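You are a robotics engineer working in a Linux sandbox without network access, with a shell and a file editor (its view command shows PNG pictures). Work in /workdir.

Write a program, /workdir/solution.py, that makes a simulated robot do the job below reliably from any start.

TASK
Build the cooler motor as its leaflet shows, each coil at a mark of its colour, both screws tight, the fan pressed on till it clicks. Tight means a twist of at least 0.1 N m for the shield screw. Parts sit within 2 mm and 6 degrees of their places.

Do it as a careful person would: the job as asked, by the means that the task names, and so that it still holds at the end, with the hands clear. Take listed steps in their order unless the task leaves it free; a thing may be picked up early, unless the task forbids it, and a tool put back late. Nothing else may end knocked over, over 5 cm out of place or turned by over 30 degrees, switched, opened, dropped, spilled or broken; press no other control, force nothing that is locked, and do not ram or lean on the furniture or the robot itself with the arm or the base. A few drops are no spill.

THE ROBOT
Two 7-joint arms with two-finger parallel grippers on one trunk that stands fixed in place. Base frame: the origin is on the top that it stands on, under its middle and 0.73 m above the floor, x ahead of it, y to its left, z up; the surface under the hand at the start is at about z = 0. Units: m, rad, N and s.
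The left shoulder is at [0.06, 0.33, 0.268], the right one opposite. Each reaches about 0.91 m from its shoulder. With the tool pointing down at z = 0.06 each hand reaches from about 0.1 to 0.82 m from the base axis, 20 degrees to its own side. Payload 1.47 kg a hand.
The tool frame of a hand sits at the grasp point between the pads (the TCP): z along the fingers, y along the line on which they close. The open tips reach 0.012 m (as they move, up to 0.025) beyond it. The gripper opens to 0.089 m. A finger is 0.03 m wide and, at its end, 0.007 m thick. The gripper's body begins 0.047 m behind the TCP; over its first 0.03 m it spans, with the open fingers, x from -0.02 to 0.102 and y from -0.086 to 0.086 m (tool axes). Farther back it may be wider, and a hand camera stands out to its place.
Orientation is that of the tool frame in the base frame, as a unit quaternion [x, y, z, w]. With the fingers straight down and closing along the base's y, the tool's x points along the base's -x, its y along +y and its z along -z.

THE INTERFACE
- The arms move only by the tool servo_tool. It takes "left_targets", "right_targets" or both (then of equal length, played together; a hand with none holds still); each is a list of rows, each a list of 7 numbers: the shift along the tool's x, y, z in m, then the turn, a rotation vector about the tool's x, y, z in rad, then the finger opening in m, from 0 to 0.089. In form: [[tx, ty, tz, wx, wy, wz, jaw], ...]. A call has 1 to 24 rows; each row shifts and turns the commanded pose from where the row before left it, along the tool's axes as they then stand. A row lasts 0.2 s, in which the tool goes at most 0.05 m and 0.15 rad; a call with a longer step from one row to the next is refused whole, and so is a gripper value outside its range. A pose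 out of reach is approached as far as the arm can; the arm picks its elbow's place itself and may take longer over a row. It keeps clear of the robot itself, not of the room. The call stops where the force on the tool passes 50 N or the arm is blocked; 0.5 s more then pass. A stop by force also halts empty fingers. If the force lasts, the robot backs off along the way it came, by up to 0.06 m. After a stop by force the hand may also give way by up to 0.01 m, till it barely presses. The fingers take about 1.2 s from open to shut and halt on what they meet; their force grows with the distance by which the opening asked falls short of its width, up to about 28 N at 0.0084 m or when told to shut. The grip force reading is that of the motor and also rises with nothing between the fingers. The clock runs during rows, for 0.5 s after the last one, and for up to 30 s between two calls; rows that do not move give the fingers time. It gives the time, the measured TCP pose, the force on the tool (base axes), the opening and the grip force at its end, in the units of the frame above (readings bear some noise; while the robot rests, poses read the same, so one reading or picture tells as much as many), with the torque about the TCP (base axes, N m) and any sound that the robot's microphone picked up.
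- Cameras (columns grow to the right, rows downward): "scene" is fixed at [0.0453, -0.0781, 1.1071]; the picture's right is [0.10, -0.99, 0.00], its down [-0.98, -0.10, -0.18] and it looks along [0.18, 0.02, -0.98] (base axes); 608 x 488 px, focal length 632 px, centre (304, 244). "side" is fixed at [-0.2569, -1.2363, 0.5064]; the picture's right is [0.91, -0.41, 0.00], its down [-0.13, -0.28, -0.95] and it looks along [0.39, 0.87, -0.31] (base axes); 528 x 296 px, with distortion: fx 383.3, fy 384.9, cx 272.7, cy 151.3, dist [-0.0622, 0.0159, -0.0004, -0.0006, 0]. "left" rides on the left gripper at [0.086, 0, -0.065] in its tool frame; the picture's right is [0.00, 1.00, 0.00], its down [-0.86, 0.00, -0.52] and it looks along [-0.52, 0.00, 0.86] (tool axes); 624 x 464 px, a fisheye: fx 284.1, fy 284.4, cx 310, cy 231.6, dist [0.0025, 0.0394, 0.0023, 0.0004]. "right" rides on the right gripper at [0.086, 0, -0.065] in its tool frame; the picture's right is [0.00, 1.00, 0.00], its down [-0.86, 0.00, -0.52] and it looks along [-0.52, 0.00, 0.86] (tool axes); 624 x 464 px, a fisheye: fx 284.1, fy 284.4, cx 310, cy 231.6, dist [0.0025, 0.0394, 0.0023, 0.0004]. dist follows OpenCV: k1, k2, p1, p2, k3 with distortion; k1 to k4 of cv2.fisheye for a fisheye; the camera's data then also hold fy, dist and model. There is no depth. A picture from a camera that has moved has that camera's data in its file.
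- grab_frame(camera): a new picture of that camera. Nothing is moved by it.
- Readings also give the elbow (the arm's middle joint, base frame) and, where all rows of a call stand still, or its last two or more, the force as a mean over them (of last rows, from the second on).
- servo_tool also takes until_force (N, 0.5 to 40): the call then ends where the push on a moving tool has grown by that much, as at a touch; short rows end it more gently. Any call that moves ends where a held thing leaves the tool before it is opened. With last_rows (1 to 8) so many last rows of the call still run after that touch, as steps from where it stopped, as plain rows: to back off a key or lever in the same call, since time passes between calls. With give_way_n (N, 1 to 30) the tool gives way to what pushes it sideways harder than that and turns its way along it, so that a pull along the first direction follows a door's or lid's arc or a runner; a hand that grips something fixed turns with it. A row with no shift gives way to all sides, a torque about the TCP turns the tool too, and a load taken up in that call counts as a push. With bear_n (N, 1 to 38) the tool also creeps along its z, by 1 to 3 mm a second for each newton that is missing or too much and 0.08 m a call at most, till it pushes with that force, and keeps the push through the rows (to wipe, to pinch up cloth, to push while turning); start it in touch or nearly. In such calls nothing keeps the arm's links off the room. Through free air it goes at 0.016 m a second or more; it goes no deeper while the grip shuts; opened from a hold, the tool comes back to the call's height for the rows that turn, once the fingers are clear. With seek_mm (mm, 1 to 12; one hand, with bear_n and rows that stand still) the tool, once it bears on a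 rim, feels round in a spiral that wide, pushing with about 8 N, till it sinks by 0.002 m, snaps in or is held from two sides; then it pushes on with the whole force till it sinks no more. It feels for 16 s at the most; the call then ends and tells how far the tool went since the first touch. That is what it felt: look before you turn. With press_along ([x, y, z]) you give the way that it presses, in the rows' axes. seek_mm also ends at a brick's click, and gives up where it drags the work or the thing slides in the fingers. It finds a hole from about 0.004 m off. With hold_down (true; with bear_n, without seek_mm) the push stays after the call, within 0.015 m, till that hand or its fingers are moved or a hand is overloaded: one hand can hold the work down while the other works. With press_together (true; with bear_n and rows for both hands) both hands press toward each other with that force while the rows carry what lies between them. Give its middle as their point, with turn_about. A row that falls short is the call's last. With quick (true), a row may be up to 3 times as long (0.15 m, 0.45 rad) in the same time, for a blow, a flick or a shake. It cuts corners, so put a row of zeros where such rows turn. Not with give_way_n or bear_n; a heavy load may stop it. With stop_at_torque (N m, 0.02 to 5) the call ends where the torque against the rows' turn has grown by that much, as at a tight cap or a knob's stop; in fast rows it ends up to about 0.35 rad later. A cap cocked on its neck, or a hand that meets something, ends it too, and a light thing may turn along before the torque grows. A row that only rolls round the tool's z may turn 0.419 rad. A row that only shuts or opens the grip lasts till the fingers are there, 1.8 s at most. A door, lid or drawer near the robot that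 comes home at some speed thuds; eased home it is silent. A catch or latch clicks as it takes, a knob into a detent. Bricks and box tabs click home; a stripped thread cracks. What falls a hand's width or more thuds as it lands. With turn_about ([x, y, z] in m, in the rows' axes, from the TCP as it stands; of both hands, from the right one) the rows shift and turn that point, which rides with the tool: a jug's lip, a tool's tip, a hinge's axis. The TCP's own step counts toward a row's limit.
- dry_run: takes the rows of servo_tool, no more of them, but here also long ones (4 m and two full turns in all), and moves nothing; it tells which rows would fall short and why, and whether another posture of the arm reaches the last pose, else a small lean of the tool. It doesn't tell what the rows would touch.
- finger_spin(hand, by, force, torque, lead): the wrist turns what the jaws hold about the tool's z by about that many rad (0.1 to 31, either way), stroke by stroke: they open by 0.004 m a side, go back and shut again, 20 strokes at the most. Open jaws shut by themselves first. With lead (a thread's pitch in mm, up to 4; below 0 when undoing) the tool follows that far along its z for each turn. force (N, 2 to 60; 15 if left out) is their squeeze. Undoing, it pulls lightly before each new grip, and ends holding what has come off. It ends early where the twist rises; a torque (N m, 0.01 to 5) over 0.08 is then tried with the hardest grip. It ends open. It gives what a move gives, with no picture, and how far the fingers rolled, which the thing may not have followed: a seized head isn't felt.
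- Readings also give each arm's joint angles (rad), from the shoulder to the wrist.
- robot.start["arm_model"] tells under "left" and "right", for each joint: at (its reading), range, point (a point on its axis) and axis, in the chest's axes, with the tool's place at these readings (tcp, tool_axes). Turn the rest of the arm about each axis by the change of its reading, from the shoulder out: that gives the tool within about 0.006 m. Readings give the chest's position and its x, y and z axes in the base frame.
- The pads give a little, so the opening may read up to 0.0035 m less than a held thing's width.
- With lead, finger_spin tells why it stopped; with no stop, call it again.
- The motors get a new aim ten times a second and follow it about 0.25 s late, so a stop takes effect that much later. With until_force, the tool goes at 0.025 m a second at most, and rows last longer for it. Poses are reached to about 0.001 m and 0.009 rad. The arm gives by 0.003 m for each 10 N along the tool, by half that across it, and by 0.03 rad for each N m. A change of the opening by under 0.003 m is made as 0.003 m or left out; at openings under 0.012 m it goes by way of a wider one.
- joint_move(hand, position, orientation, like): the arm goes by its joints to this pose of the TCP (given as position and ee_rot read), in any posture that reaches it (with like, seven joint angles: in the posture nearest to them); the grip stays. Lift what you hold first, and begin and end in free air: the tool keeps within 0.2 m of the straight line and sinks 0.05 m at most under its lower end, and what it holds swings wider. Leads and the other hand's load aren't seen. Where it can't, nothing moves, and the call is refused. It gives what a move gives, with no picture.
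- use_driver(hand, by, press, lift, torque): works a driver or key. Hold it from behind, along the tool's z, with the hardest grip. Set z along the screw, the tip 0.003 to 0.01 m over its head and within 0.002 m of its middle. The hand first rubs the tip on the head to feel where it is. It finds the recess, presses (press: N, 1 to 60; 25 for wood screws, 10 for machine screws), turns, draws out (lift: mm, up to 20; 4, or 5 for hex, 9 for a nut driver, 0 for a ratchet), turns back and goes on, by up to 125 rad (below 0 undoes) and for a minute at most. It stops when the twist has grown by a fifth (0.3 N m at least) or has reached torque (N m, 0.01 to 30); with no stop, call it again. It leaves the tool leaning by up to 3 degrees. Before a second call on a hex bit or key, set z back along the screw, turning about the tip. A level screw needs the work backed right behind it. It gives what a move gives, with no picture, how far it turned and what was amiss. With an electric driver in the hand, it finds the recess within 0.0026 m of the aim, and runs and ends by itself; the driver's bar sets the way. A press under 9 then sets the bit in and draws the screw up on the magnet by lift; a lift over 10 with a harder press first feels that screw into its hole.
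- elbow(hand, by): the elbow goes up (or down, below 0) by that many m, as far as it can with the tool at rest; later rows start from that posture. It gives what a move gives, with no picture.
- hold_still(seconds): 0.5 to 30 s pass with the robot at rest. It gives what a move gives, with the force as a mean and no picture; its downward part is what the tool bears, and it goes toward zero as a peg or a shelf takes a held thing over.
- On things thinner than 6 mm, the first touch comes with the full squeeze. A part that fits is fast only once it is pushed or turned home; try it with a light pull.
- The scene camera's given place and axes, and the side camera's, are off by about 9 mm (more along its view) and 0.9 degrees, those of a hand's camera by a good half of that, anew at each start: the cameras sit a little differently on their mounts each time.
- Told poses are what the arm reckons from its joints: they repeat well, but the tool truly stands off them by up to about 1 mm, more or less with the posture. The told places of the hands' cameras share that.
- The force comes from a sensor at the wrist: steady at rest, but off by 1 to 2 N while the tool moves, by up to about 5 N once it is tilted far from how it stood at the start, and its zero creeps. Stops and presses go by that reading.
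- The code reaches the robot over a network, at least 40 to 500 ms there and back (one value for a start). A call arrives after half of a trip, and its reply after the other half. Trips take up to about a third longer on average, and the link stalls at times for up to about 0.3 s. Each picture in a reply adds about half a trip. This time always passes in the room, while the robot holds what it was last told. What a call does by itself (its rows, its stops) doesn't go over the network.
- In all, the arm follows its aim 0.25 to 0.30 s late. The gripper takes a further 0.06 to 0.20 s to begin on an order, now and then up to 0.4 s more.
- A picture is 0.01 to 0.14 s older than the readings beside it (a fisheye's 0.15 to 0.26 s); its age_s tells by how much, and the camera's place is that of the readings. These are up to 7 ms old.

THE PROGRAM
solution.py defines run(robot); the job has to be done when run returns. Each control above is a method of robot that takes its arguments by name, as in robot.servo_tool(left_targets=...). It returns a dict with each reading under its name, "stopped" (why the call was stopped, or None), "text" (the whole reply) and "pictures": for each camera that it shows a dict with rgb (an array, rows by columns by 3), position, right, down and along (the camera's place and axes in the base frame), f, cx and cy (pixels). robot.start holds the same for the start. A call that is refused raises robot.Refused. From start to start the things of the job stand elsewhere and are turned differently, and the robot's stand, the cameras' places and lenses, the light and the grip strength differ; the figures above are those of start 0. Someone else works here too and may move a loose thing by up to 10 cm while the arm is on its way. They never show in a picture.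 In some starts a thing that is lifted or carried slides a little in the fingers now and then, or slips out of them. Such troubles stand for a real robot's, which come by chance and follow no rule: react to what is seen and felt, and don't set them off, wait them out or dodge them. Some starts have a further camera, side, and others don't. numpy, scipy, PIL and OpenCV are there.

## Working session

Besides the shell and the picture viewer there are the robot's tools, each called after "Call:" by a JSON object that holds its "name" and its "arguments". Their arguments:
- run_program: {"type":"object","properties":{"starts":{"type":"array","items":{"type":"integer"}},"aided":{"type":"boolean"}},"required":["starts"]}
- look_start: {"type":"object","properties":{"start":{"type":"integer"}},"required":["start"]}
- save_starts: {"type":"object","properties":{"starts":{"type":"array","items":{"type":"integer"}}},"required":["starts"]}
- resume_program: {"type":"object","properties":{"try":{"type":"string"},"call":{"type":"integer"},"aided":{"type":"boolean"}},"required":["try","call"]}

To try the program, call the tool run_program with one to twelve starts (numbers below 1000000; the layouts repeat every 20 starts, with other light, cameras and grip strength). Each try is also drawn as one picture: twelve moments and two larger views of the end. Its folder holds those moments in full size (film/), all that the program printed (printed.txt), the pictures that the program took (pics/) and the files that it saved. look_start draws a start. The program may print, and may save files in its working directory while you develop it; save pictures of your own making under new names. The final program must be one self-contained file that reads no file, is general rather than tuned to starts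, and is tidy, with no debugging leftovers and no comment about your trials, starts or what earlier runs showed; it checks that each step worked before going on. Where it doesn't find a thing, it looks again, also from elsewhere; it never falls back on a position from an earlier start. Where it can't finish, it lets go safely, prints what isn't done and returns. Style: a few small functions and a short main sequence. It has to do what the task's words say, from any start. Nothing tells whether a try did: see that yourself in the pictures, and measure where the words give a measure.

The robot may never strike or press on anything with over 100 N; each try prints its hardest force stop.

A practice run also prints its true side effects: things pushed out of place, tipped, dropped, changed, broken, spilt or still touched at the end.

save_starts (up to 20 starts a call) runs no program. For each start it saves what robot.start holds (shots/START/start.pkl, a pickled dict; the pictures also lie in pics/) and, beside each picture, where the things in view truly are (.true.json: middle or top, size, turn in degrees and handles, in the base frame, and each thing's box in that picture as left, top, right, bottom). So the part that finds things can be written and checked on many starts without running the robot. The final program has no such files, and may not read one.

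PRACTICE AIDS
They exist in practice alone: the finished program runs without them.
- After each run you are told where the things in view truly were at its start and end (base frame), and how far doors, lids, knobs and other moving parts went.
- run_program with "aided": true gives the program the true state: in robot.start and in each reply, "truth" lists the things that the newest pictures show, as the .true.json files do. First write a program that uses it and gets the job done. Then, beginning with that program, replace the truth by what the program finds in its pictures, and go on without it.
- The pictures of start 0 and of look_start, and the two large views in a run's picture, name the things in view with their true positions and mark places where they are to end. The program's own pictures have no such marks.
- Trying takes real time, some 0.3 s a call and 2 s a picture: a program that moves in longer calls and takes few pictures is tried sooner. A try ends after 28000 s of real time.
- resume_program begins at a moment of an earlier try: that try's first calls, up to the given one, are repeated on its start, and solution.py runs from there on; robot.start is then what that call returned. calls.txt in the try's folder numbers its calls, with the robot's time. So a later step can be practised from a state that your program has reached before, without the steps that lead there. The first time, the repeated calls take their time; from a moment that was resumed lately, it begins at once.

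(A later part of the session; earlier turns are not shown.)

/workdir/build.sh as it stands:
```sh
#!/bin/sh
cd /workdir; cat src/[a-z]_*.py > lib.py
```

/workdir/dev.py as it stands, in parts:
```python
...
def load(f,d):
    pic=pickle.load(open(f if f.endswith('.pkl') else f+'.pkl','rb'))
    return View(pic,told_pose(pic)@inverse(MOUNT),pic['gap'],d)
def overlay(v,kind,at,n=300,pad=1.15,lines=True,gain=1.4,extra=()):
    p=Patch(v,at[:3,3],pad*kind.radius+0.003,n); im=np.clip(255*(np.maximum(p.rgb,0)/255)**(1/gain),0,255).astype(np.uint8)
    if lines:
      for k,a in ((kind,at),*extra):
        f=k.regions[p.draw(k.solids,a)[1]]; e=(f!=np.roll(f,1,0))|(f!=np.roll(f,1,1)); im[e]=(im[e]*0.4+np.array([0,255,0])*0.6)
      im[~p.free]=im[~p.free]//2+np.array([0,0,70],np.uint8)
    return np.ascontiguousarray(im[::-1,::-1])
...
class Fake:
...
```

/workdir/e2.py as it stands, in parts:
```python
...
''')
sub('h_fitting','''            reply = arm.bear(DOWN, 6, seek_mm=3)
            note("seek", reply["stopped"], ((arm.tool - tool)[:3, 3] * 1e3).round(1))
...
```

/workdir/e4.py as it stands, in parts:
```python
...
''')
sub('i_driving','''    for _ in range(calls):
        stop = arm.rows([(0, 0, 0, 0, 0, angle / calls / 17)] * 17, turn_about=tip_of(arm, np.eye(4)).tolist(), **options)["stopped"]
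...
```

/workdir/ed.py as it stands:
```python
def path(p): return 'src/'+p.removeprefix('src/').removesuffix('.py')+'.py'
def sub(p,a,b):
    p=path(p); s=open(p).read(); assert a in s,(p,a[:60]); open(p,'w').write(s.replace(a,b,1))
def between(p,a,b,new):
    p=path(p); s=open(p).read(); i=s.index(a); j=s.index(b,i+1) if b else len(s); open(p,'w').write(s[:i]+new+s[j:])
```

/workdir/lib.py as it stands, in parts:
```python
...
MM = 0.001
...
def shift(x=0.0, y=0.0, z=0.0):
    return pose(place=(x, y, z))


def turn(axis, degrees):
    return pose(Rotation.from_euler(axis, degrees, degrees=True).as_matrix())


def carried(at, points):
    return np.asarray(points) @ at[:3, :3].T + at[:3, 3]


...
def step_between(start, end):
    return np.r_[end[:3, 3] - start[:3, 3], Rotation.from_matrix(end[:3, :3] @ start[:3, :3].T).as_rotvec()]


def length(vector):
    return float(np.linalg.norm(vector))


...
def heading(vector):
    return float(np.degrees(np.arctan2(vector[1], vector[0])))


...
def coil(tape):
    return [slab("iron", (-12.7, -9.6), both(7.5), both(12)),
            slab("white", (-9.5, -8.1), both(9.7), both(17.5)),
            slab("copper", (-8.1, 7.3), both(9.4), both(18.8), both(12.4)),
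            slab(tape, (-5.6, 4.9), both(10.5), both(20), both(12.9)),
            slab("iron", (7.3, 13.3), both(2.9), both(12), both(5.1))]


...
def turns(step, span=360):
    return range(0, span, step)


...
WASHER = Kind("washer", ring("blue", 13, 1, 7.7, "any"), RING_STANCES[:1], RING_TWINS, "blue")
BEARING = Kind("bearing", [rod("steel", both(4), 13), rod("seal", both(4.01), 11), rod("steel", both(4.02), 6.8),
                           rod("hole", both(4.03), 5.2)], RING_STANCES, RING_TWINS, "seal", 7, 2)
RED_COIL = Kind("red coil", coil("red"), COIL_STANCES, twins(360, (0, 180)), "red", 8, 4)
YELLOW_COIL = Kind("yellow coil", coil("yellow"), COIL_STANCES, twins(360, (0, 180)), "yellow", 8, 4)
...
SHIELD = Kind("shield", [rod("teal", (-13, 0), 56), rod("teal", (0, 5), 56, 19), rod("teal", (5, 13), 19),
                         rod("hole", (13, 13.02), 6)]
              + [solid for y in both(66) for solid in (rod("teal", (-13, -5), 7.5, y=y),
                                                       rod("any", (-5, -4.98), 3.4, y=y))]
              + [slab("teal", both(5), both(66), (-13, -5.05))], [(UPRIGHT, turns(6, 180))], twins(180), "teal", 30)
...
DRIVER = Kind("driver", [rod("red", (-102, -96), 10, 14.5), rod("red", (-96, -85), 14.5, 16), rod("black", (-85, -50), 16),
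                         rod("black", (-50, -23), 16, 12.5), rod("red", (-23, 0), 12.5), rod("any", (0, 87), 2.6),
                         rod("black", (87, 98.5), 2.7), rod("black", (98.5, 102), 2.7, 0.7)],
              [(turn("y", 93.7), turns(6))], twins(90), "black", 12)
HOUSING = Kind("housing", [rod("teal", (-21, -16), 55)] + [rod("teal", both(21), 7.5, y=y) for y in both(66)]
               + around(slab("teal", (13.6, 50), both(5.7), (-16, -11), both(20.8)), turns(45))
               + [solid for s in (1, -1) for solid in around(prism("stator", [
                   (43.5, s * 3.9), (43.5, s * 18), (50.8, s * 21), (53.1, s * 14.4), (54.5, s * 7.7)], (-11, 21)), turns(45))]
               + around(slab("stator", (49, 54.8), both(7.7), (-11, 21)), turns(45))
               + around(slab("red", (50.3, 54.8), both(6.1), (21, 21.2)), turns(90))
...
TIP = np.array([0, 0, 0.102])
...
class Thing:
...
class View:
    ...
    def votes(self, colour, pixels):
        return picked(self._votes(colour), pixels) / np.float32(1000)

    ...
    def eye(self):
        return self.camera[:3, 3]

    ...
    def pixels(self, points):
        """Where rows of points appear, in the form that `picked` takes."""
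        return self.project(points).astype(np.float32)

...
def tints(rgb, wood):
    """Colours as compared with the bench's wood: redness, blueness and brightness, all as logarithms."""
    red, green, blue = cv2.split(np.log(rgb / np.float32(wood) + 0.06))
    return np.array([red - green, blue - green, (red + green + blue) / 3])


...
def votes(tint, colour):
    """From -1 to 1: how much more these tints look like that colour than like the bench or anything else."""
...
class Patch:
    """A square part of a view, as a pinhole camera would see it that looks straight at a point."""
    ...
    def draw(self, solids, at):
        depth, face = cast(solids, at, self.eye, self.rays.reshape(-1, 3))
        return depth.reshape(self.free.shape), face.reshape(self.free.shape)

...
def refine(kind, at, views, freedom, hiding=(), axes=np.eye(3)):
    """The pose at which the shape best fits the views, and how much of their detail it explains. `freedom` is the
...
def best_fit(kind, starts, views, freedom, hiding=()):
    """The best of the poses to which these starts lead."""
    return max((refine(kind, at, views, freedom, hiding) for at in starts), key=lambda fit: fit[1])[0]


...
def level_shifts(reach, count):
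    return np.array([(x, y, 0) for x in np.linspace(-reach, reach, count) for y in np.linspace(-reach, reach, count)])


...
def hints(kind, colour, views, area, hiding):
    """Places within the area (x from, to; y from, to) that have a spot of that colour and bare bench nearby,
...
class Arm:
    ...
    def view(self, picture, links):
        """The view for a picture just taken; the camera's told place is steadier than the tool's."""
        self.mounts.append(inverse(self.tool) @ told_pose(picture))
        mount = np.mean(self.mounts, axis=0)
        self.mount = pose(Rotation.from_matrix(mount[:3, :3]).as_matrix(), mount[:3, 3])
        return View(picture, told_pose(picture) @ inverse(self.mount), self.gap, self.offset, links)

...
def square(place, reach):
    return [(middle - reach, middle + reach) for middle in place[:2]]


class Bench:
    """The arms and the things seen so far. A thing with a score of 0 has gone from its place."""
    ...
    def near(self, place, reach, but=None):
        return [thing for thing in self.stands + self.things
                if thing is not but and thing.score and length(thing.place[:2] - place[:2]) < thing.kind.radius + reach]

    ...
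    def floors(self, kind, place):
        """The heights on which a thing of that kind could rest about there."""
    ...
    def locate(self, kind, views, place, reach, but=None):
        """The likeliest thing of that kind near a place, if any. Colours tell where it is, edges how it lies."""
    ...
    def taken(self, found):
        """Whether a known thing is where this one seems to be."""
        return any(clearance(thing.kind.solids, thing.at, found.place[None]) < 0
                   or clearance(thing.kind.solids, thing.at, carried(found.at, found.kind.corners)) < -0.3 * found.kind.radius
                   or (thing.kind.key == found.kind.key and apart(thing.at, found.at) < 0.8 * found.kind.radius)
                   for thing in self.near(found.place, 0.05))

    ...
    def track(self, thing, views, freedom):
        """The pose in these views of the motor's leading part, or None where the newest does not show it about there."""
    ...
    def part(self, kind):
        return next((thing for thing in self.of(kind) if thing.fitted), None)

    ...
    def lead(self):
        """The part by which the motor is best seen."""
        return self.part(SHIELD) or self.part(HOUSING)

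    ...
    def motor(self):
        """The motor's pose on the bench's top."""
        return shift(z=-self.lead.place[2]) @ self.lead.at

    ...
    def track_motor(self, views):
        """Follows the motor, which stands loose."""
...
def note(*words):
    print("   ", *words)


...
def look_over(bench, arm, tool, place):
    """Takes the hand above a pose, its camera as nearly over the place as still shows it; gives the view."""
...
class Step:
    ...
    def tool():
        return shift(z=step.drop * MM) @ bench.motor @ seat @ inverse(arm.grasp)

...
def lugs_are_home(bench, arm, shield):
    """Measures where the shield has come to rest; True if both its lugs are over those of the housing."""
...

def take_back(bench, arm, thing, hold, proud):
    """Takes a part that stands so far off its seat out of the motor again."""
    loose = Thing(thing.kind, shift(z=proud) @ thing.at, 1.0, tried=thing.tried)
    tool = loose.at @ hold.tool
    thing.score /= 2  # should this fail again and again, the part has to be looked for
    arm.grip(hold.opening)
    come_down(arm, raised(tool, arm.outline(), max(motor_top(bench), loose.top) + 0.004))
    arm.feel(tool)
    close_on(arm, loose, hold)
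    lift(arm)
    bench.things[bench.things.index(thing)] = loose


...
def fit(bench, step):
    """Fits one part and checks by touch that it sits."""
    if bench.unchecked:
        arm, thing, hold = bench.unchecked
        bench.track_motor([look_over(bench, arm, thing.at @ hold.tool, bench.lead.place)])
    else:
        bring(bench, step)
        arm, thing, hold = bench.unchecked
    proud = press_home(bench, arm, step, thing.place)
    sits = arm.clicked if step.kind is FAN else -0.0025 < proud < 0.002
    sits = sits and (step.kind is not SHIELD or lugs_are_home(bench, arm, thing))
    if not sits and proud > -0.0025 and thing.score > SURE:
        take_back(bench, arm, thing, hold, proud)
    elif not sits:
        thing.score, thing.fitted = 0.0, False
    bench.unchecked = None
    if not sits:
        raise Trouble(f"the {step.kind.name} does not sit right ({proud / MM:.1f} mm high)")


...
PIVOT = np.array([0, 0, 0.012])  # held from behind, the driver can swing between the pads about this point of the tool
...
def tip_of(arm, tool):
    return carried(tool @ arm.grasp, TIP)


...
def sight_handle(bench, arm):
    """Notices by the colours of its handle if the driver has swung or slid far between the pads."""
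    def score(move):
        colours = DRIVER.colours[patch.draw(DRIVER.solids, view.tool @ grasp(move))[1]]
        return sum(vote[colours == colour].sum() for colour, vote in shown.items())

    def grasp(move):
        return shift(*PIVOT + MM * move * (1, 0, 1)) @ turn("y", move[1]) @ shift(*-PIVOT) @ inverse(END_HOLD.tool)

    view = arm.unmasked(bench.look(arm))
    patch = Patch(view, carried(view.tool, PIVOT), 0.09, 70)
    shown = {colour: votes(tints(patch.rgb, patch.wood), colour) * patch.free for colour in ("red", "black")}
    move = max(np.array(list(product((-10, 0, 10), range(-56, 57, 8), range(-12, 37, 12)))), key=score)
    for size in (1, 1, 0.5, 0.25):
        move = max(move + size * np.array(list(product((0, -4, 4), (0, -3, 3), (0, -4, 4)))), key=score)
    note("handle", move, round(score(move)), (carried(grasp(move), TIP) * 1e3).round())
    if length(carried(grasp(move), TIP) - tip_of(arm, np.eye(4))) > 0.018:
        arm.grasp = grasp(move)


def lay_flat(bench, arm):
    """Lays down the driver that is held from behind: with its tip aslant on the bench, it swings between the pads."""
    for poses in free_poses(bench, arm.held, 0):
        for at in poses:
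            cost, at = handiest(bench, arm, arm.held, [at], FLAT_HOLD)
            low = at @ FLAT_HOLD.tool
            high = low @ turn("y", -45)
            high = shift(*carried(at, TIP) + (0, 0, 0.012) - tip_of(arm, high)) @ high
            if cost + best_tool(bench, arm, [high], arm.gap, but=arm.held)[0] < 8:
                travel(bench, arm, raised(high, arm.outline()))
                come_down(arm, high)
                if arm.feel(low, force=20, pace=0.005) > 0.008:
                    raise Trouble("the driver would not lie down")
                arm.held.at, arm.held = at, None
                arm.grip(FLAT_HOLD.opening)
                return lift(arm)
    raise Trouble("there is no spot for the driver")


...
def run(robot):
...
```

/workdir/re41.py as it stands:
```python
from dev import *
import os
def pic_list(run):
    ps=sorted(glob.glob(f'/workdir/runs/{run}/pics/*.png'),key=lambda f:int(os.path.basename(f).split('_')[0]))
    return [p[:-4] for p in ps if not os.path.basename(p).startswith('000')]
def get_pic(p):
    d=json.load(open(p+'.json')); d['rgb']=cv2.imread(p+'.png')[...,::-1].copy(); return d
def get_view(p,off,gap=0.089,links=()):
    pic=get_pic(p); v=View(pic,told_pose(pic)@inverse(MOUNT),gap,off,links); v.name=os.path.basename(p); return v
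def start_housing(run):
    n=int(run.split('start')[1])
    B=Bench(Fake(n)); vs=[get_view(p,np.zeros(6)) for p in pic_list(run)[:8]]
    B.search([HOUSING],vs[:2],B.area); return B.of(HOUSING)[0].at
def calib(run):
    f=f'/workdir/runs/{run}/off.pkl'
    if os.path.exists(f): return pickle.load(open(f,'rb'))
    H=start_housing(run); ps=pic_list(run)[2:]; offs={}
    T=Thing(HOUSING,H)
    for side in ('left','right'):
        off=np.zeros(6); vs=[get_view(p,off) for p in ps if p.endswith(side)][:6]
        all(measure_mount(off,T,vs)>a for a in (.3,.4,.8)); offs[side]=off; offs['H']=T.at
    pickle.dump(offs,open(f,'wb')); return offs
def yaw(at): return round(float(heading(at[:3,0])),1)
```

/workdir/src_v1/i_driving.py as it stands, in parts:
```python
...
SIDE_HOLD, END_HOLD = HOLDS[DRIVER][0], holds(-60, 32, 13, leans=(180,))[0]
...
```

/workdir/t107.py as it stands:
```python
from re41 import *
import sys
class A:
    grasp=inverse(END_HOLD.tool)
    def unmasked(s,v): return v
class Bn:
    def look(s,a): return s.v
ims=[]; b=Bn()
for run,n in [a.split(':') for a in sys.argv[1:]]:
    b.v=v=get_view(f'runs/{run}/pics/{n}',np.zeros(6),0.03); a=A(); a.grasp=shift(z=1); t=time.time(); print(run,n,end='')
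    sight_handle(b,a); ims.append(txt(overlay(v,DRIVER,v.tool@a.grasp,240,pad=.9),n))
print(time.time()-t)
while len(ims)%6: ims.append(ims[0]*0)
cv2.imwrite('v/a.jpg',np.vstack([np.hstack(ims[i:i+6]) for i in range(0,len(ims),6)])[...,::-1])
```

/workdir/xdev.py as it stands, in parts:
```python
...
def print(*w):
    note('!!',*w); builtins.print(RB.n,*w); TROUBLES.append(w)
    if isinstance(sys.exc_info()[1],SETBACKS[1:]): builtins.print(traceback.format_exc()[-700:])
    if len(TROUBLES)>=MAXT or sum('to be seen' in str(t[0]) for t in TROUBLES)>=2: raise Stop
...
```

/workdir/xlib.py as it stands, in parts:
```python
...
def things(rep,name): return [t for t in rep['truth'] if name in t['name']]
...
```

View /workdir/v/a.jpg

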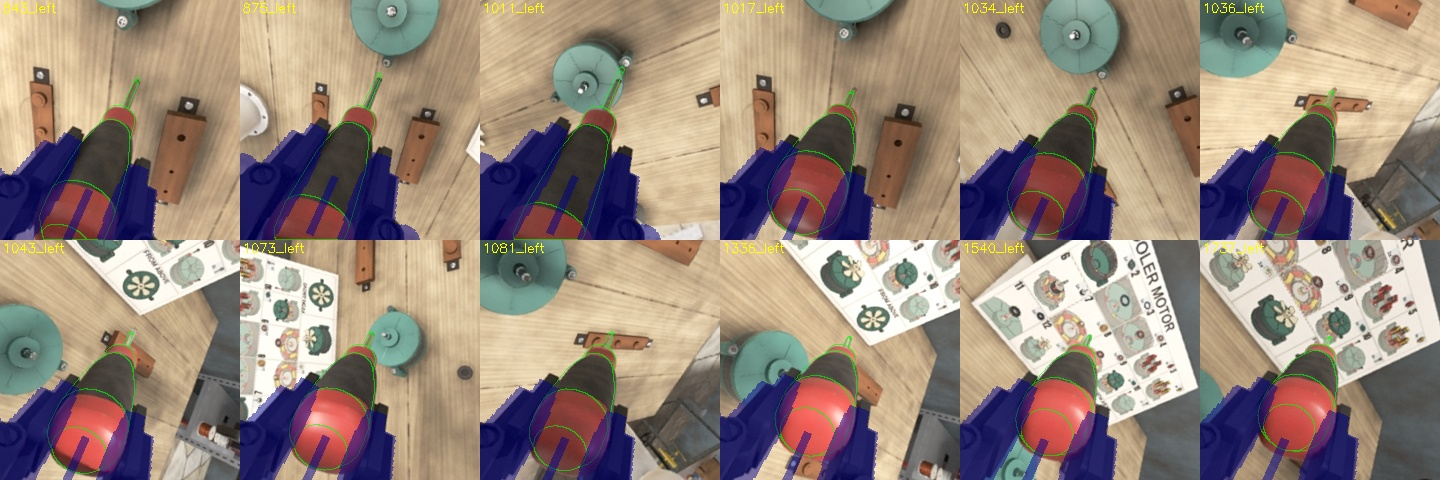

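```bash
cd /workdir && cat > e_8.py <<'E'
from ed import *
between('i_driving','    note("handle"','def lay_flat(','''    at = view.tool @ grasp(move)
    for _ in range(2):
        at = refine(DRIVER, at, [view], (3, 0.3, 3, 0.5, 4, 0.5), axes=view.tool[:3, :3])[0]
    note("handle", move, round(score(move)), (carried(inverse(view.tool) @ at, [TIP, (0, 0, -0.06)]) * 1e3).round().tolist())
    if length(carried(at, TIP) - tip_of(arm, view.tool)) > 0.018:
        arm.grasp = inverse(view.tool) @ at


''')
sub('i_driving','for size in (1, 1, 0.5, 0.25):','for size in (1, 1, 1, 0.5):')
E
python e_8.py && ./build.sh && python t107.py 044_start136:{843,875,1011,1017,1043,1737}_left 041_start107:{869,898,927,994,1110}_left 043_start3:{074,082,091}_left 043_start3:{116,137,157}_right | cut -c1-150; cat o1.txt | tail -n +7| cut -c1-170
```

```text
044_start136 843_left    handle [-2.  3. 18.] 193 [[6.0, 0.0, 184.0], [4.0, 1.0, 22.0]]
044_start136 875_left    handle [-6.   4.5  6. ] 216 [[3.0, 2.0, 177.0], [-1.0, 0.0, 15.0]]
044_start136 1011_left    handle [-12.   9.   8.] 193 [[14.0, 1.0, 179.0], [-12.0, 1.0, 19.0]]
044_start136 1017_left    handle [14.  -6.5 18. ] 177 [[3.0, 1.0, 192.0], [14.0, 0.0, 31.0]]
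044_start136 1043_left    handle [14.  -6.5 18. ] 183 [[4.0, 2.0, 193.0], [13.0, 0.0, 32.0]]
044_start136 1737_left    handle [ 10. -11.  32.] 147 [[-19.0, -3.0, 198.0], [12.0, 1.0, 39.0]]
041_start107 869_left    handle [-24. -46. -12.] 76 [[-156.0, 0.0, 109.0], [-34.0, -0.0, 2.0]]
041_start107 898_left    handle [-20.  -47.5 -14. ] 101 [[-142.0, 0.0, 107.0], [-22.0, -0.0, -2.0]]
041_start107 927_left    handle [ -6.  -49.5 -16. ] 120 [[-133.0, 0.0, 99.0], [-8.0, -0.0, -4.0]]
041_start107 994_left    handle [ -6. -48. -16.] 122 [[-127.0, 1.0, 107.0], [-8.0, -0.0, -3.0]]
041_start107 1110_left    handle [  8. -51. -14.] 135 [[-129.0, 1.0, 84.0], [7.0, -0.0, -5.0]]
043_start3 074_left    handle [-24.  -41.5  34. ] -79 [[-119.0, -1.0, 183.0], [-25.0, 0.0, 52.0]]
043_start3 082_left    handle [-24.  -41.5  42. ] -80 [[-135.0, -1.0, 177.0], [-25.0, 1.0, 58.0]]
043_start3 091_left    handle [-12.  -63.5  50. ] 58 [[-170.0, -1.0, 136.0], [-20.0, 0.0, 73.0]]
043_start3 116_right    handle [-6.   1.5  8. ] 139 [[-0.0, 3.0, 180.0], [-4.0, 2.0, 19.0]]
043_start3 137_right    handle [-6.   1.5  8. ] 134 [[-0.0, 3.0, 180.0], [-4.0, 2.0, 18.0]]
043_start3 157_right    handle [-6.   1.5  8. ] 140 [[0.0, 4.0, 181.0], [-4.0, 2.0, 19.0]]
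1.4773306846618652
123
```

View /workdir/v/a.jpg

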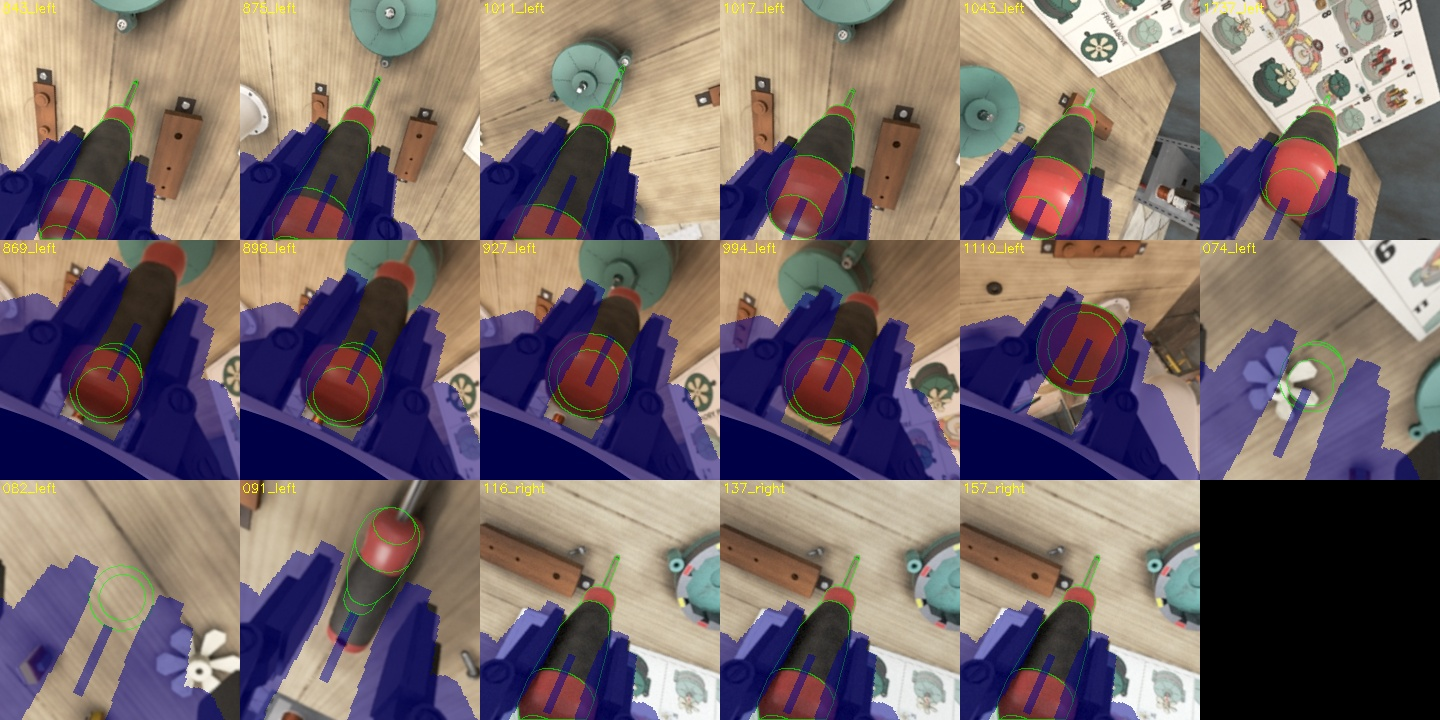

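```bash
cd /workdir && cat > e_9.py <<'E'
from ed import *
between('i_driving','def sight_handle(','def lay_flat(','''def sight_handle(bench, arm):
    """Notices by its red and dark handle if the driver has swung or slid far between the pads."""
    def posed(move):
        return view.tool @ shift(*PIVOT + MM * move * (1, 0, 1)) @ turn("y", move[1]) @ shift(*-PIVOT) @ inverse(END_HOLD.tool)

    def score(move):
        colours = DRIVER.colours[patch.draw(DRIVER.solids, posed(move))[1]]
        return red[colours == "red"].sum() + dark[colours == "black"].sum() - 0.05 * move[0] ** 2

    def fitted(at):
        return refine(DRIVER, at, [view], (3, 0.3, 3, 0.5, 4, 0.5), axes=view.tool[:3, :3])

    view = arm.unmasked(bench.look(arm))
    patch = Patch(view, carried(view.tool, PIVOT), 0.09, 70)
    tint = tints(patch.rgb, patch.wood)
    red = votes(tint, "red") * patch.free
    dark = np.minimum(np.tanh(-4 * tint[2] - 2.4), -red) * patch.free
    move = max(np.array(list(product((-8, 0, 8), range(-56, 57, 8), range(-12, 37, 12)))), key=score)
    for size in (1, 1, 1, 0.5):
        move = max(move + size * np.array(list(product((0, -4, 4), (0, -3, 3), (0, -4, 4)))), key=score)
    note("handle", move, round(score(move)), [(carried(inverse(view.tool) @ at, [TIP, (0, 0, -0.06)]) * 1e3).round().tolist() + [round(e)] for at, e in map(fitted, (posed(move), view.tool @ arm.grasp))])
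    at = max(map(fitted, (posed(move), view.tool @ arm.grasp)), key=lambda fit: fit[1])[0]
    if length(carried(at, TIP) - tip_of(arm, view.tool)) > 0.018:
        arm.grasp = inverse(view.tool) @ at


''')
E
python e_9.py && ./build.sh && sed -i 's/a.grasp=shift(z=1); //' t107.py && python t107.py 044_start136:{843,875,1011,1017,1043,1737}_left 041_start107:{869,898,927,994,1110}_left 043_start3:116_right | cut -c1-200; cat o1.txt | tail -n +7| cut -c1-170
```

```text
044_start136 843_left    handle [ 2.   0.5 14. ] 183 [[[5.0, 0.0, 184.0], [4.0, 0.0, 22.0], 1087], [[-0.0, 0.0, 173.0], [-1.0, 1.0, 11.0], 206]]
044_start136 875_left    handle [-4.  6.  4.] 209 [[[9.0, 2.0, 177.0], [-4.0, 0.0, 15.0], 701], [[1.0, 2.0, 175.0], [1.0, 0.0, 13.0], 894]]
044_start136 1011_left    handle [-10.   9.   6.] 200 [[[13.0, 2.0, 179.0], [-10.0, -0.0, 18.0], 519], [[-5.0, 1.0, 172.0], [2.0, 1.0, 10.0], 682]]
044_start136 1017_left    handle [10. -3. 26.] 160 [[[3.0, 1.0, 193.0], [13.0, 0.0, 32.0], 1160], [[14.0, 0.0, 169.0], [10.0, 1.0, 7.0], 337]]
044_start136 1043_left    handle [10. -3. 26.] 156 [[[4.0, 1.0, 200.0], [10.0, 0.0, 38.0], 400], [[16.0, 2.0, 170.0], [9.0, -1.0, 8.0], 401]]
044_start136 1737_left    handle [  8. -11.  34.] 128 [[[-19.0, -2.0, 200.0], [11.0, 1.0, 41.0], 1091], [[-4.0, -0.0, 171.0], [3.0, 0.0, 10.0], 43]]
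041_start107 869_left    handle [ 0.  -1.5 -4. ] 226 [[[-3.0, -2.0, 172.0], [-3.0, -2.0, 10.0], 360], [[-12.0, -0.0, 172.0], [-0.0, -2.0, 11.0], 580]]
041_start107 898_left    handle [ 0.  -6.5 -4. ] 221 [[[-19.0, -2.0, 168.0], [-0.0, -1.0, 7.0], 331], [[11.0, 0.0, 172.0], [3.0, -0.0, 10.0], 219]]
041_start107 927_left    handle [  2. -21.  -6.] 192 [[[-54.0, -2.0, 158.0], [3.0, -1.0, 6.0], 570], [[-6.0, 1.0, 175.0], [-5.0, -1.0, 13.0], -106]]
041_start107 994_left    handle [  2. -21.  -6.] 194 [[[-53.0, -1.0, 158.0], [3.0, -1.0, 6.0], 539], [[-14.0, -0.0, 174.0], [-5.0, -1.0, 12.0], 116]]
041_start107 1110_left    handle [  8. -48. -12.] 132 [[[-116.0, 0.0, 102.0], [9.0, -0.0, -2.0], 442], [[-1.0, -0.0, 173.0], [1.0, 1.0, 11.0], -12]]
043_start3 116_right    handle [-4.  2.  8.] 184 [[[-0.0, 2.0, 180.0], [-4.0, 2.0, 18.0], 924], [[2.0, 1.0, 171.0], [2.0, 2.0, 9.0], 306]]
2.2379150390625
123
    calibrated [-0.0042  0.0038  0.004   0.0087 -0.0055 -0.0086  0.0015  0.0015  0.0051] 0.25 [0.18 0.2  0.47 0.24 0.48 0.23]
    calibrated [-0.0022  0.0001  0.0072  0.0033  0.0113  0.0061  0.0005 -0.0009 -0.0104] 0.19 [0.12 0.37 0.42 0.13 0.28 0.26]
136
```

View /workdir/v/a.jpg

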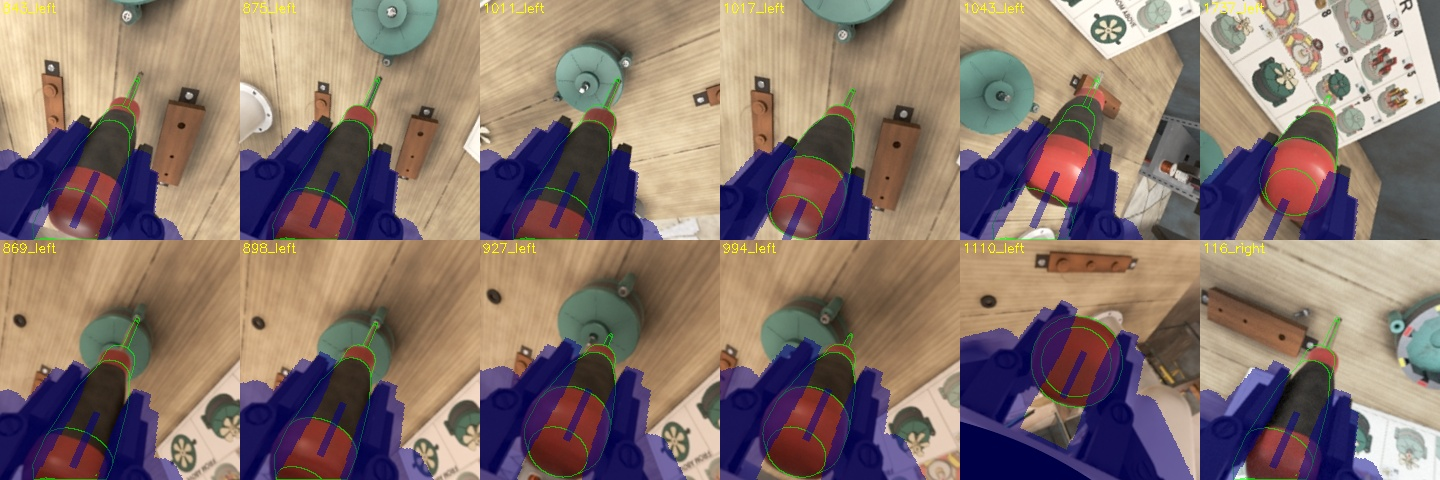

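```bash
cd /workdir && cat > e_10.py <<'E'
from ed import *
between('i_driving','def sight_handle(','def lay_flat(','''def sight_handle(bench, arm):
    """Notices by its red and dark handle if the driver has swung or slid far between the pads."""
    def posed(move):
        return view.tool @ shift(*PIVOT + MM * move * (1, 0, 1)) @ turn("y", move[1]) @ shift(*-PIVOT) @ inverse(END_HOLD.tool)

    def score(at):
        colours = DRIVER.colours[patch.draw(DRIVER.solids, at)[1]]
        return red[colours == "red"].sum() + dark[colours == "black"].sum()

    def best(moves):
        return max(moves, key=lambda move: score(posed(move)) - 0.05 * move[0] ** 2)

    view = arm.unmasked(bench.look(arm))
    patch = Patch(view, carried(view.tool, PIVOT), 0.09, 70)
    tint = tints(patch.rgb, patch.wood)
    red = votes(tint, "red") * patch.free
    dark = np.minimum(np.tanh(-4 * tint[2] - 2.4), -red) * patch.free
    move = best(np.array(list(product((-8, 0, 8), range(-56, 57, 8), range(-12, 37, 12)))))
    for size in (1, 1, 1, 0.5):
        move = best(move + size * np.array(list(product((0, -4, 4), (0, -3, 3), (0, -4, 4)))))
    fits = [refine(DRIVER, at, [view], (3, 0.3, 3, 0.5, 4, 0.5), axes=view.tool[:3, :3])
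            for at in (posed(move), view.tool @ arm.grasp)]
    note("handle", move, [(carried(inverse(view.tool) @ at, TIP) * 1e3).round().tolist() + [round(e), round(score(at))] for at, e in fits])
    at = max(fits, key=lambda fit: max(fit[1], 1) * score(fit[0]))[0]
    if length(carried(at, TIP) - tip_of(arm, view.tool)) > 0.018:
        arm.grasp = inverse(view.tool) @ at


''')
E
python e_10.py && ./build.sh && python t107.py 044_start136:{1011,1043}_left 041_start107:{869,898}_left | cut -c1-200
cat > t108.py <<'E'
from re41 import *
import sys, lib
lib.note=lambda *a:None
def housing_in(B,v):
    H=B.part(HOUSING); at=B.track(H,[v],(2,2,.1,.01,.01,3))
    return at
def scan(run,a,b):
    off=calib(run); B=Bench(Fake(int(run.split('start')[1]))); B.things=[Thing(HOUSING,off['H'],1.0,True)]
    for p in pic_list(run):
        n=int(os.path.basename(p).split('_')[0]); d=json.load(open(p+'.json')); e=np.array(d['position']); H=B.things[0]
        if not a<=n<=b or length((e-H.place)[:2])>0.06 or e[2]>0.27: continue
        v=get_view(p,off[p.split('_')[-1]],0.02); B.things=[H]
        for ang in turns(45):
            k=RED_COIL if ang%90==0 else YELLOW_COIL; at=B.motor@turn('z',ang)@shift(.035,0,.03)
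            if v.votes(k.key,v.pixels(carried(at,(level_shifts(.003,3)+(-.002,0,.02))[None]))).mean()>0: B.things.append(Thing(k,at,1.0,True))
        try: B.track_motor([v])
        except Trouble: continue
        out=[]
        for c in B.things[1:]:
            hid=B.near(c.place,.08,c)
            fits=[refine(c.kind,c.at@shift(x=x),[v],(1.5,1.5,.01,.01,.01,4),hid) for x in (0,-.005)]
            f=max(fits,key=lambda f:f[1])[0]; s=inverse(c.at)@f
            out.append(f"{s[0,3]*1e3:.1f},{s[1,3]*1e3:.1f},{heading(s[:3,0]):.0f}({fits[0][1]:.0f}/{fits[1][1]:.0f})")
        print(v.name,round(length((e-H.place)[:2]),3),' '.join(out),flush=True)
if __name__=='__main__': scan(sys.argv[1],int(sys.argv[2]),int(sys.argv[3]))
E
time python t108.py 044_start137 300 520 | cut -c1-260; python t108.py 044_start123 300 420 | cut -c1-260
```

```text
044_start136 1011_left    handle [-10.   9.   6.] [[13.0, 2.0, 179.0, 519, 200], [-5.0, 1.0, 172.0, 682, 167]]
044_start136 1043_left    handle [10. -3. 26.] [[4.0, 1.0, 200.0, 400, 158], [16.0, 2.0, 170.0, 401, -194]]
041_start107 869_left    handle [ 0.  -1.5 -4. ] [[-3.0, -2.0, 172.0, 360, 231], [-12.0, -0.0, 172.0, 580, 197]]
041_start107 898_left    handle [ 0.  -6.5 -4. ] [[-19.0, -2.0, 168.0, 331, 230], [11.0, 0.0, 172.0, 219, 163]]
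1.3821539878845215
316_left 0.002 0.1,0.6,-1(858/292) -0.0,-1.2,3(743/356) -0.0,0.6,-3(810/350)
347_right 0.004 0.1,0.3,-1(917/214) -6.4,-2.0,-1(629/859) 0.4,-1.3,5(904/276) 0.1,0.5,-3(817/194)
378_left 0.002 0.0,0.7,-1(775/325) -6.4,-2.2,-1(401/899) -0.3,-1.4,3(553/235) 0.1,0.6,-3(693/268) -0.6,0.7,-0(1083/412)
409_right 0.001 0.2,0.5,-2(905/253) 0.4,-1.2,4(954/334) -0.0,0.2,-1(1365/417) 0.1,0.3,-3(906/372) -0.7,0.6,-0(1331/694)
440_right 0.002 0.1,0.5,-2(855/290) -6.5,-2.4,-1(578/830) 0.3,-0.3,1(1305/592) 0.0,-0.0,1(951/408) 0.0,0.4,-1(1282/550) 0.2,0.6,-3(883/345) -0.6,0.7,-0(1254/367)
468_right 0.002 -0.0,0.6,-1(762/287) 0.1,-0.1,1(1220/277) -6.4,-0.6,-2(484/893) 0.7,-0.3,0(1056/382) 0.4,-0.3,1(812/407) 0.2,0.2,-1(1176/445) 0.2,0.3,-4(856/350) -0.6,0.5,-0(1130/764)
484_right 0.001 -0.0,0.2,-1(763/232) 0.2,-0.8,1(1204/294) -5.4,-1.7,-1(204/690) 0.6,-0.2,1(1039/426) 0.4,-0.3,2(828/373) 0.0,-0.4,-1(1201/406) -0.7,-0.4,-0(821/583) 0.3,0.1,1(1076/427)
303_left 0.001 0.3,-0.3,-0(997/416)
349_left 0.001 0.4,-0.4,0(877/308) 0.6,0.3,-0(814/133) 0.4,-0.2,0(784/352)
383_right 0.002 0.3,-0.3,0(956/271) 0.3,0.2,0(687/155) 0.5,-0.5,1(907/262)
415_left 0.0 0.4,-0.3,-0(932/294) 0.5,-0.4,2(875/307) 0.0,0.0,1(1376/428) 0.6,0.7,-1(822/290) 0.7,-0.2,1(932/200)
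real	0m33.723s
user	0m36.557s
sys	0m0.779s
```

```bash
cd /workdir && cat > e_11.py <<'E'
from ed import *
sub('h_fitting','def take_back(','''def tenon_is_home(bench, arm, coil):
    """Measures where a coil has come to rest; True if its tenon is in the slot and not before it."""
    views = [look_over(bench, arm, arm.aim, bench.lead.place)]
    bench.track_motor(views)
    found = best_fit(coil.kind, [coil.at, coil.at @ shift(-0.005)], views, (1.5, 1.5, 0.01, 0.01, 0.01, 4),
                     bench.near(coil.place, 0.08, coil))
    note("coil", (step_between(np.eye(4), inverse(coil.at) @ found) * (1e3, 1e3, 1e3, 57, 57, 57)).round(1))
    if (inverse(coil.at) @ found)[0, 3] > -0.003:
        return True
    coil.at = found
    return False


def take_back(''')
sub('h_fitting','''    sits = sits and (step.kind is not SHIELD or lugs_are_home(bench, arm, thing))
''','''    sits = sits and (step.kind is not SHIELD or lugs_are_home(bench, arm, thing))
    sits = sits and (step.kind not in bench.marks or tenon_is_home(bench, arm, thing))
''')
E
python e_11.py && ./build.sh; grep -n "^def shift" -A3 lib.py; sed -n '/^class Kind/,/^def coil/p' src/b_things.py; grep -n "COIL_STANCES\|_COIL = " -A1 src/b_things.py | head -20
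cat > t109.py <<'E'
from re41 import *
import lib
run='044_start123'; off=calib(run); ps={int(os.path.basename(p).split('_')[0]):p for p in pic_list(run)}
def V(ns,gap=0.089): return [get_view(ps[n],off[ps[n].split('_')[-1]],gap) for n in ns]
def bench_at(vs,empty):
    B=Bench(Fake(123)); B.things=[Thing(HOUSING,off['H'],1.0,True)]; B.area=(-0.02,.6),(-.5,.62)
    B.things+=[Thing(k,B.motor@shift(z=z),1.0,True) for k,z in ((WASHER,.006),(BEARING,.011))]
    for ang in turns(45):
        if ang not in empty: B.things.append(Thing(RED_COIL if ang%90==0 else YELLOW_COIL,B.motor@turn('z',ang)@shift(.035,0,.03),1.0,True))
    B.track_motor(vs[:2]); return B
CASES=[((447,449,451,453),.089,(45,315)),((508,511),0,(45,)),((519,521,523,525),.089,(45,)),((528,532),0,(45,)),((539,541,543,545),.089,(45,)),((550,553),0,(45,)),((560,562,564,566),.089,(45,)),((590,593),0,(45,)),((597,599,601,603),.089,(45,))]
if __name__=='__main__':
    v=V([449])[0]; B=bench_at([v],())
    print([(a,round(float(v.votes('yellow',v.pixels(carried(B.motor@turn('z',a),(level_shifts(.002,3)+(.035,0,.05))[None]))).mean()),1)) for a in (45,135,225,315)])
    v=V([521])[0]
    print([(a,round(float(v.votes('yellow',v.pixels(carried(B.motor@turn('z',a),(level_shifts(.002,3)+(.035,0,.05))[None]))).mean()),1)) for a in (45,135,225,315)])
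E
python t109.py | cut -c1-200;  cat o1.txt | tail -n +10| cut -c1-170
```

```text
31:def shift(x=0.0, y=0.0, z=0.0):
32-    return pose(place=(x, y, z))
33-
34-
--
1613:def shift_over(bench, thing, goals):
1614-    """Moves a thing to a better spot, or else what keeps the hands from it or from its goals."""
1615-    def placeable():
1616-        return any(np.isfinite(handiest(bench, arm, thing, goals[arm], hold)[0]) for arm in goals for hold in HOLDS[thing.kind])
class Kind:
    """A shape about its own middle, the ways it can rest (a tilt, and turns to try), the turns that leave it
    looking the same, its telltale colour and the size of the spot that has it, and how many of it there are."""
    name: str
    solids: list
    stances: list = ()
    twins: list = (np.eye(4),)
    key: str = "any"
    spot: float = 8
    count: int = 1

    def __post_init__(self):
        self.corners = np.concatenate([solid.corners for solid in self.solids])
        self.radius = np.linalg.norm(self.corners, axis=1).max()
        self.skins = [skin([solid], 0.03) if solid.radius > 0.06 else solid.corners for solid in self.solids]
        self.normals = np.concatenate([solid.normals for solid in self.solids])
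        faces = [(solid.colour, side) for solid in self.solids for side in solid.sides]
        self.colours = np.array([colour for colour, _ in faces] + ["none"])
        self.regions = np.array([faces.index(face) for face in faces] + [-1])

    def foot(self, at):
        return carried(at, self.corners)[:, 2].min()

    def resting(self, at, floor=0.0):
        """The pose, lowered or raised till the shape stands on a floor of that height."""
        return shift(z=floor - self.foot(at)) @ at

    def poses(self, place, floor=0.0, stance=0):
        tilt, angles = self.stances[stance]
        return [self.resting(shift(*place) @ turn("z", angle) @ tilt, floor) for angle in angles]

    def stance_of(self, at):
        return int(np.argmax([max((at @ twin)[2, :3] @ tilt[2, :3] for twin in self.twins) for tilt, _ in self.stances]))

    def nearest_twin(self, at, wanted):
        return max((at @ twin for twin in self.twins), key=lambda twin: (twin * wanted)[:3, :3].sum())


def ring(colour, radius, half, bore, bore_colour="hole"):
    return [rod(colour, both(half), radius), rod(bore_colour, both(half + 0.02), bore)]


def coil(tape):
70:COIL_STANCES = [(UPRIGHT, turns(15)), (turn("y", -90), turns(15, 180)), (turn("y", 90), turns(15, 180)),
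71-                *[(turn("x", 90) @ turn("z", roll), turns(15)) for roll in (12.9, -129.4)]]
--
79:RED_COIL = Kind("red coil", coil("red"), COIL_STANCES, twins(360, (0, 180)), "red", 8, 4)
80:YELLOW_COIL = Kind("yellow coil", coil("yellow"), COIL_STANCES, twins(360, (0, 180)), "yellow", 8, 4)
81-ROTOR = Kind("rotor", [rod("core", (-32.5, -6.5), 21.8), rod("grey", (-34.2, -4.8), 20), rod("steel", (-42.2, 26.8), 5),
    track housing [0.4 0.4] [-5.8  6.9  0.2  0.   0.  -2.4] 0.0 2
[(45, -1.0), (135, 0.9), (225, 0.9), (315, -1.0)]
[(45, 0.9), (135, 0.9), (225, 0.9), (315, -1.0)]
136
    calibrated [-0.0016  0.0069  0.0002 -0.0089  0.0027 -0.0052  0.0077 -0.0049  0.0029] 0.18 [0.17 0.42 0.29 0.56 0.15 0.14]
    calibrated [ 0.0004  0.001  -0.0074  0.0108  0.0019 -0.0014 -0.0002  0.0004  0.0027] 0.17 [0.51 0.2  0.22 0.22 0.2  0.17]
122
    calibrated [ 0.004   0.0029  0.0019 -0.0081 -0.0042 -0.0016  0.0056  0.0026 -0.002 ] 0.27 [0.36 0.4  0.25 0.56 0.2  0.22]
    calibrated [ 0.0012  0.0012  0.0029 -0.0088  0.0072 -0.0083 -0.0006  0.0019 -0.006 ] 0.24 [0.31 0.24 0.21 0.29 0.19 0.44]
124
```

```bash
cd /workdir && sed -i 's/,(45,))/,(315,))/g' t109.py && cat > t110.py <<'E'
from t109 import *
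lib.note=lambda *a:None
H=None; ims=[]
for ns,gap,empty in CASES:
    vs=V(ns,gap); B=bench_at(vs,empty); c=B.lead.place
    hid=[t for t in B.things if t.kind is not HOUSING]
    pl=hints(YELLOW_COIL,'yellow',vs,square(c,.06),hid); print(ns,'motor',c.round(4),'hints',(pl-c)[:3,:2].round(3).tolist())
    t=time.time(); place=pl[0] if len(pl) else c; f=B.locate(YELLOW_COIL,vs,place,0.5*YELLOW_COIL.radius)
    print('   floors',B.floors(YELLOW_COIL,place),round(time.time()-t,1))
    if f:
        print('   found',((f.place-c*(1,1,0))*1e3).round(1),f.at[2,:3].round(2),yaw(f.at),round(f.score,2),'taken',B.taken(f))
        ims+=[txt(overlay(v,YELLOW_COIL,f.at,200,pad=1.4),v.name) for v in vs[:2]]
while len(ims)%6: ims.append(ims[0]*0)
cv2.imwrite('v/a.jpg',np.vstack([np.hstack(ims[i:i+6]) for i in range(0,len(ims),6)])[...,::-1])
E
time python t110.py | cut -c1-200
```

```text
(447, 449, 451, 453) motor [0.2988 0.0657 0.021 ] hints [[0.016, 0.018], [0.032, -0.036], [0.012, -0.012]]
   floors {0.009999999776482582} 2.4
   found [10.   4.7 30. ] [ 0. -0.  1.] -99.2 0.32 taken False
(508, 511) motor [0.2991 0.0662 0.021 ] hints [[-0.06, -0.03], [-0.042, 0.044], [0.032, -0.032]]
   floors {0.0} 1.3
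(519, 521, 523, 525) motor [0.2988 0.0656 0.021 ] hints [[0.024, -0.024], [-0.03, 0.046]]
   floors {0.009999999776482582} 2.5
   found [10.5 -9.7 30. ] [-0. -0.  1.] -101.3 0.34 taken False
(528, 532) motor [0.3    0.0646 0.021 ] hints [[0.018, -0.022], [-0.036, -0.06], [0.038, -0.042]]
   floors {0.009999999776482582} 2.3
   found [ 11.2 -10.   30. ] [ 0. -0.  1.] -100.3 0.57 taken False
(539, 541, 543, 545) motor [0.2997 0.0643 0.021 ] hints [[0.02, -0.026], [0.018, 0.006]]
   floors {0.009999999776482582} 2.6
   found [ 9.2 -9.  30. ] [-0. -0.  1.] -97.0 0.39 taken False
(550, 553) motor [0.299  0.0661 0.021 ] hints [[0.014, -0.012], [-0.042, 0.046], [0.028, -0.034]]
   floors {0.009999999776482582, 0.014999999664723873} 4.6
   found [ 10.8 -10.   35. ] [-0. -0.  1.] -98.7 0.54 taken False
(560, 562, 564, 566) motor [0.2986 0.0659 0.021 ] hints [[-0.018, 0.004], [0.014, 0.01], [-0.032, 0.042]]
   floors {0.041999999433755875, 0.009999999776482582, 0.004999999888241291} 5.8
   found [-0.6 13.7 30. ] [0. 0. 1.] -97.0 0.11 taken False
(590, 593) motor [0.299  0.0648 0.021 ] hints [[0.0, 0.016], [0.026, -0.06], [-0.044, -0.044]]
   floors {0.014999999664723873, 0.009999999776482582} 3.1
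   found [-2.8 13.6 30. ] [-0.  0.  1.] -102.8 0.27 taken False
(597, 599, 601, 603) motor [0.2995 0.0643 0.021 ] hints [[-0.002, 0.018], [-0.04, -0.042], [0.036, -0.046]]
   floors {0.009999999776482582, 0.004999999888241291, 0.041999999433755875} 6.3
   found [-1.7 14.4 25. ] [-0.  0.  1.] -98.2 0.19 taken False
real	1m36.270s
user	1m42.818s
sys	0m2.796s
```

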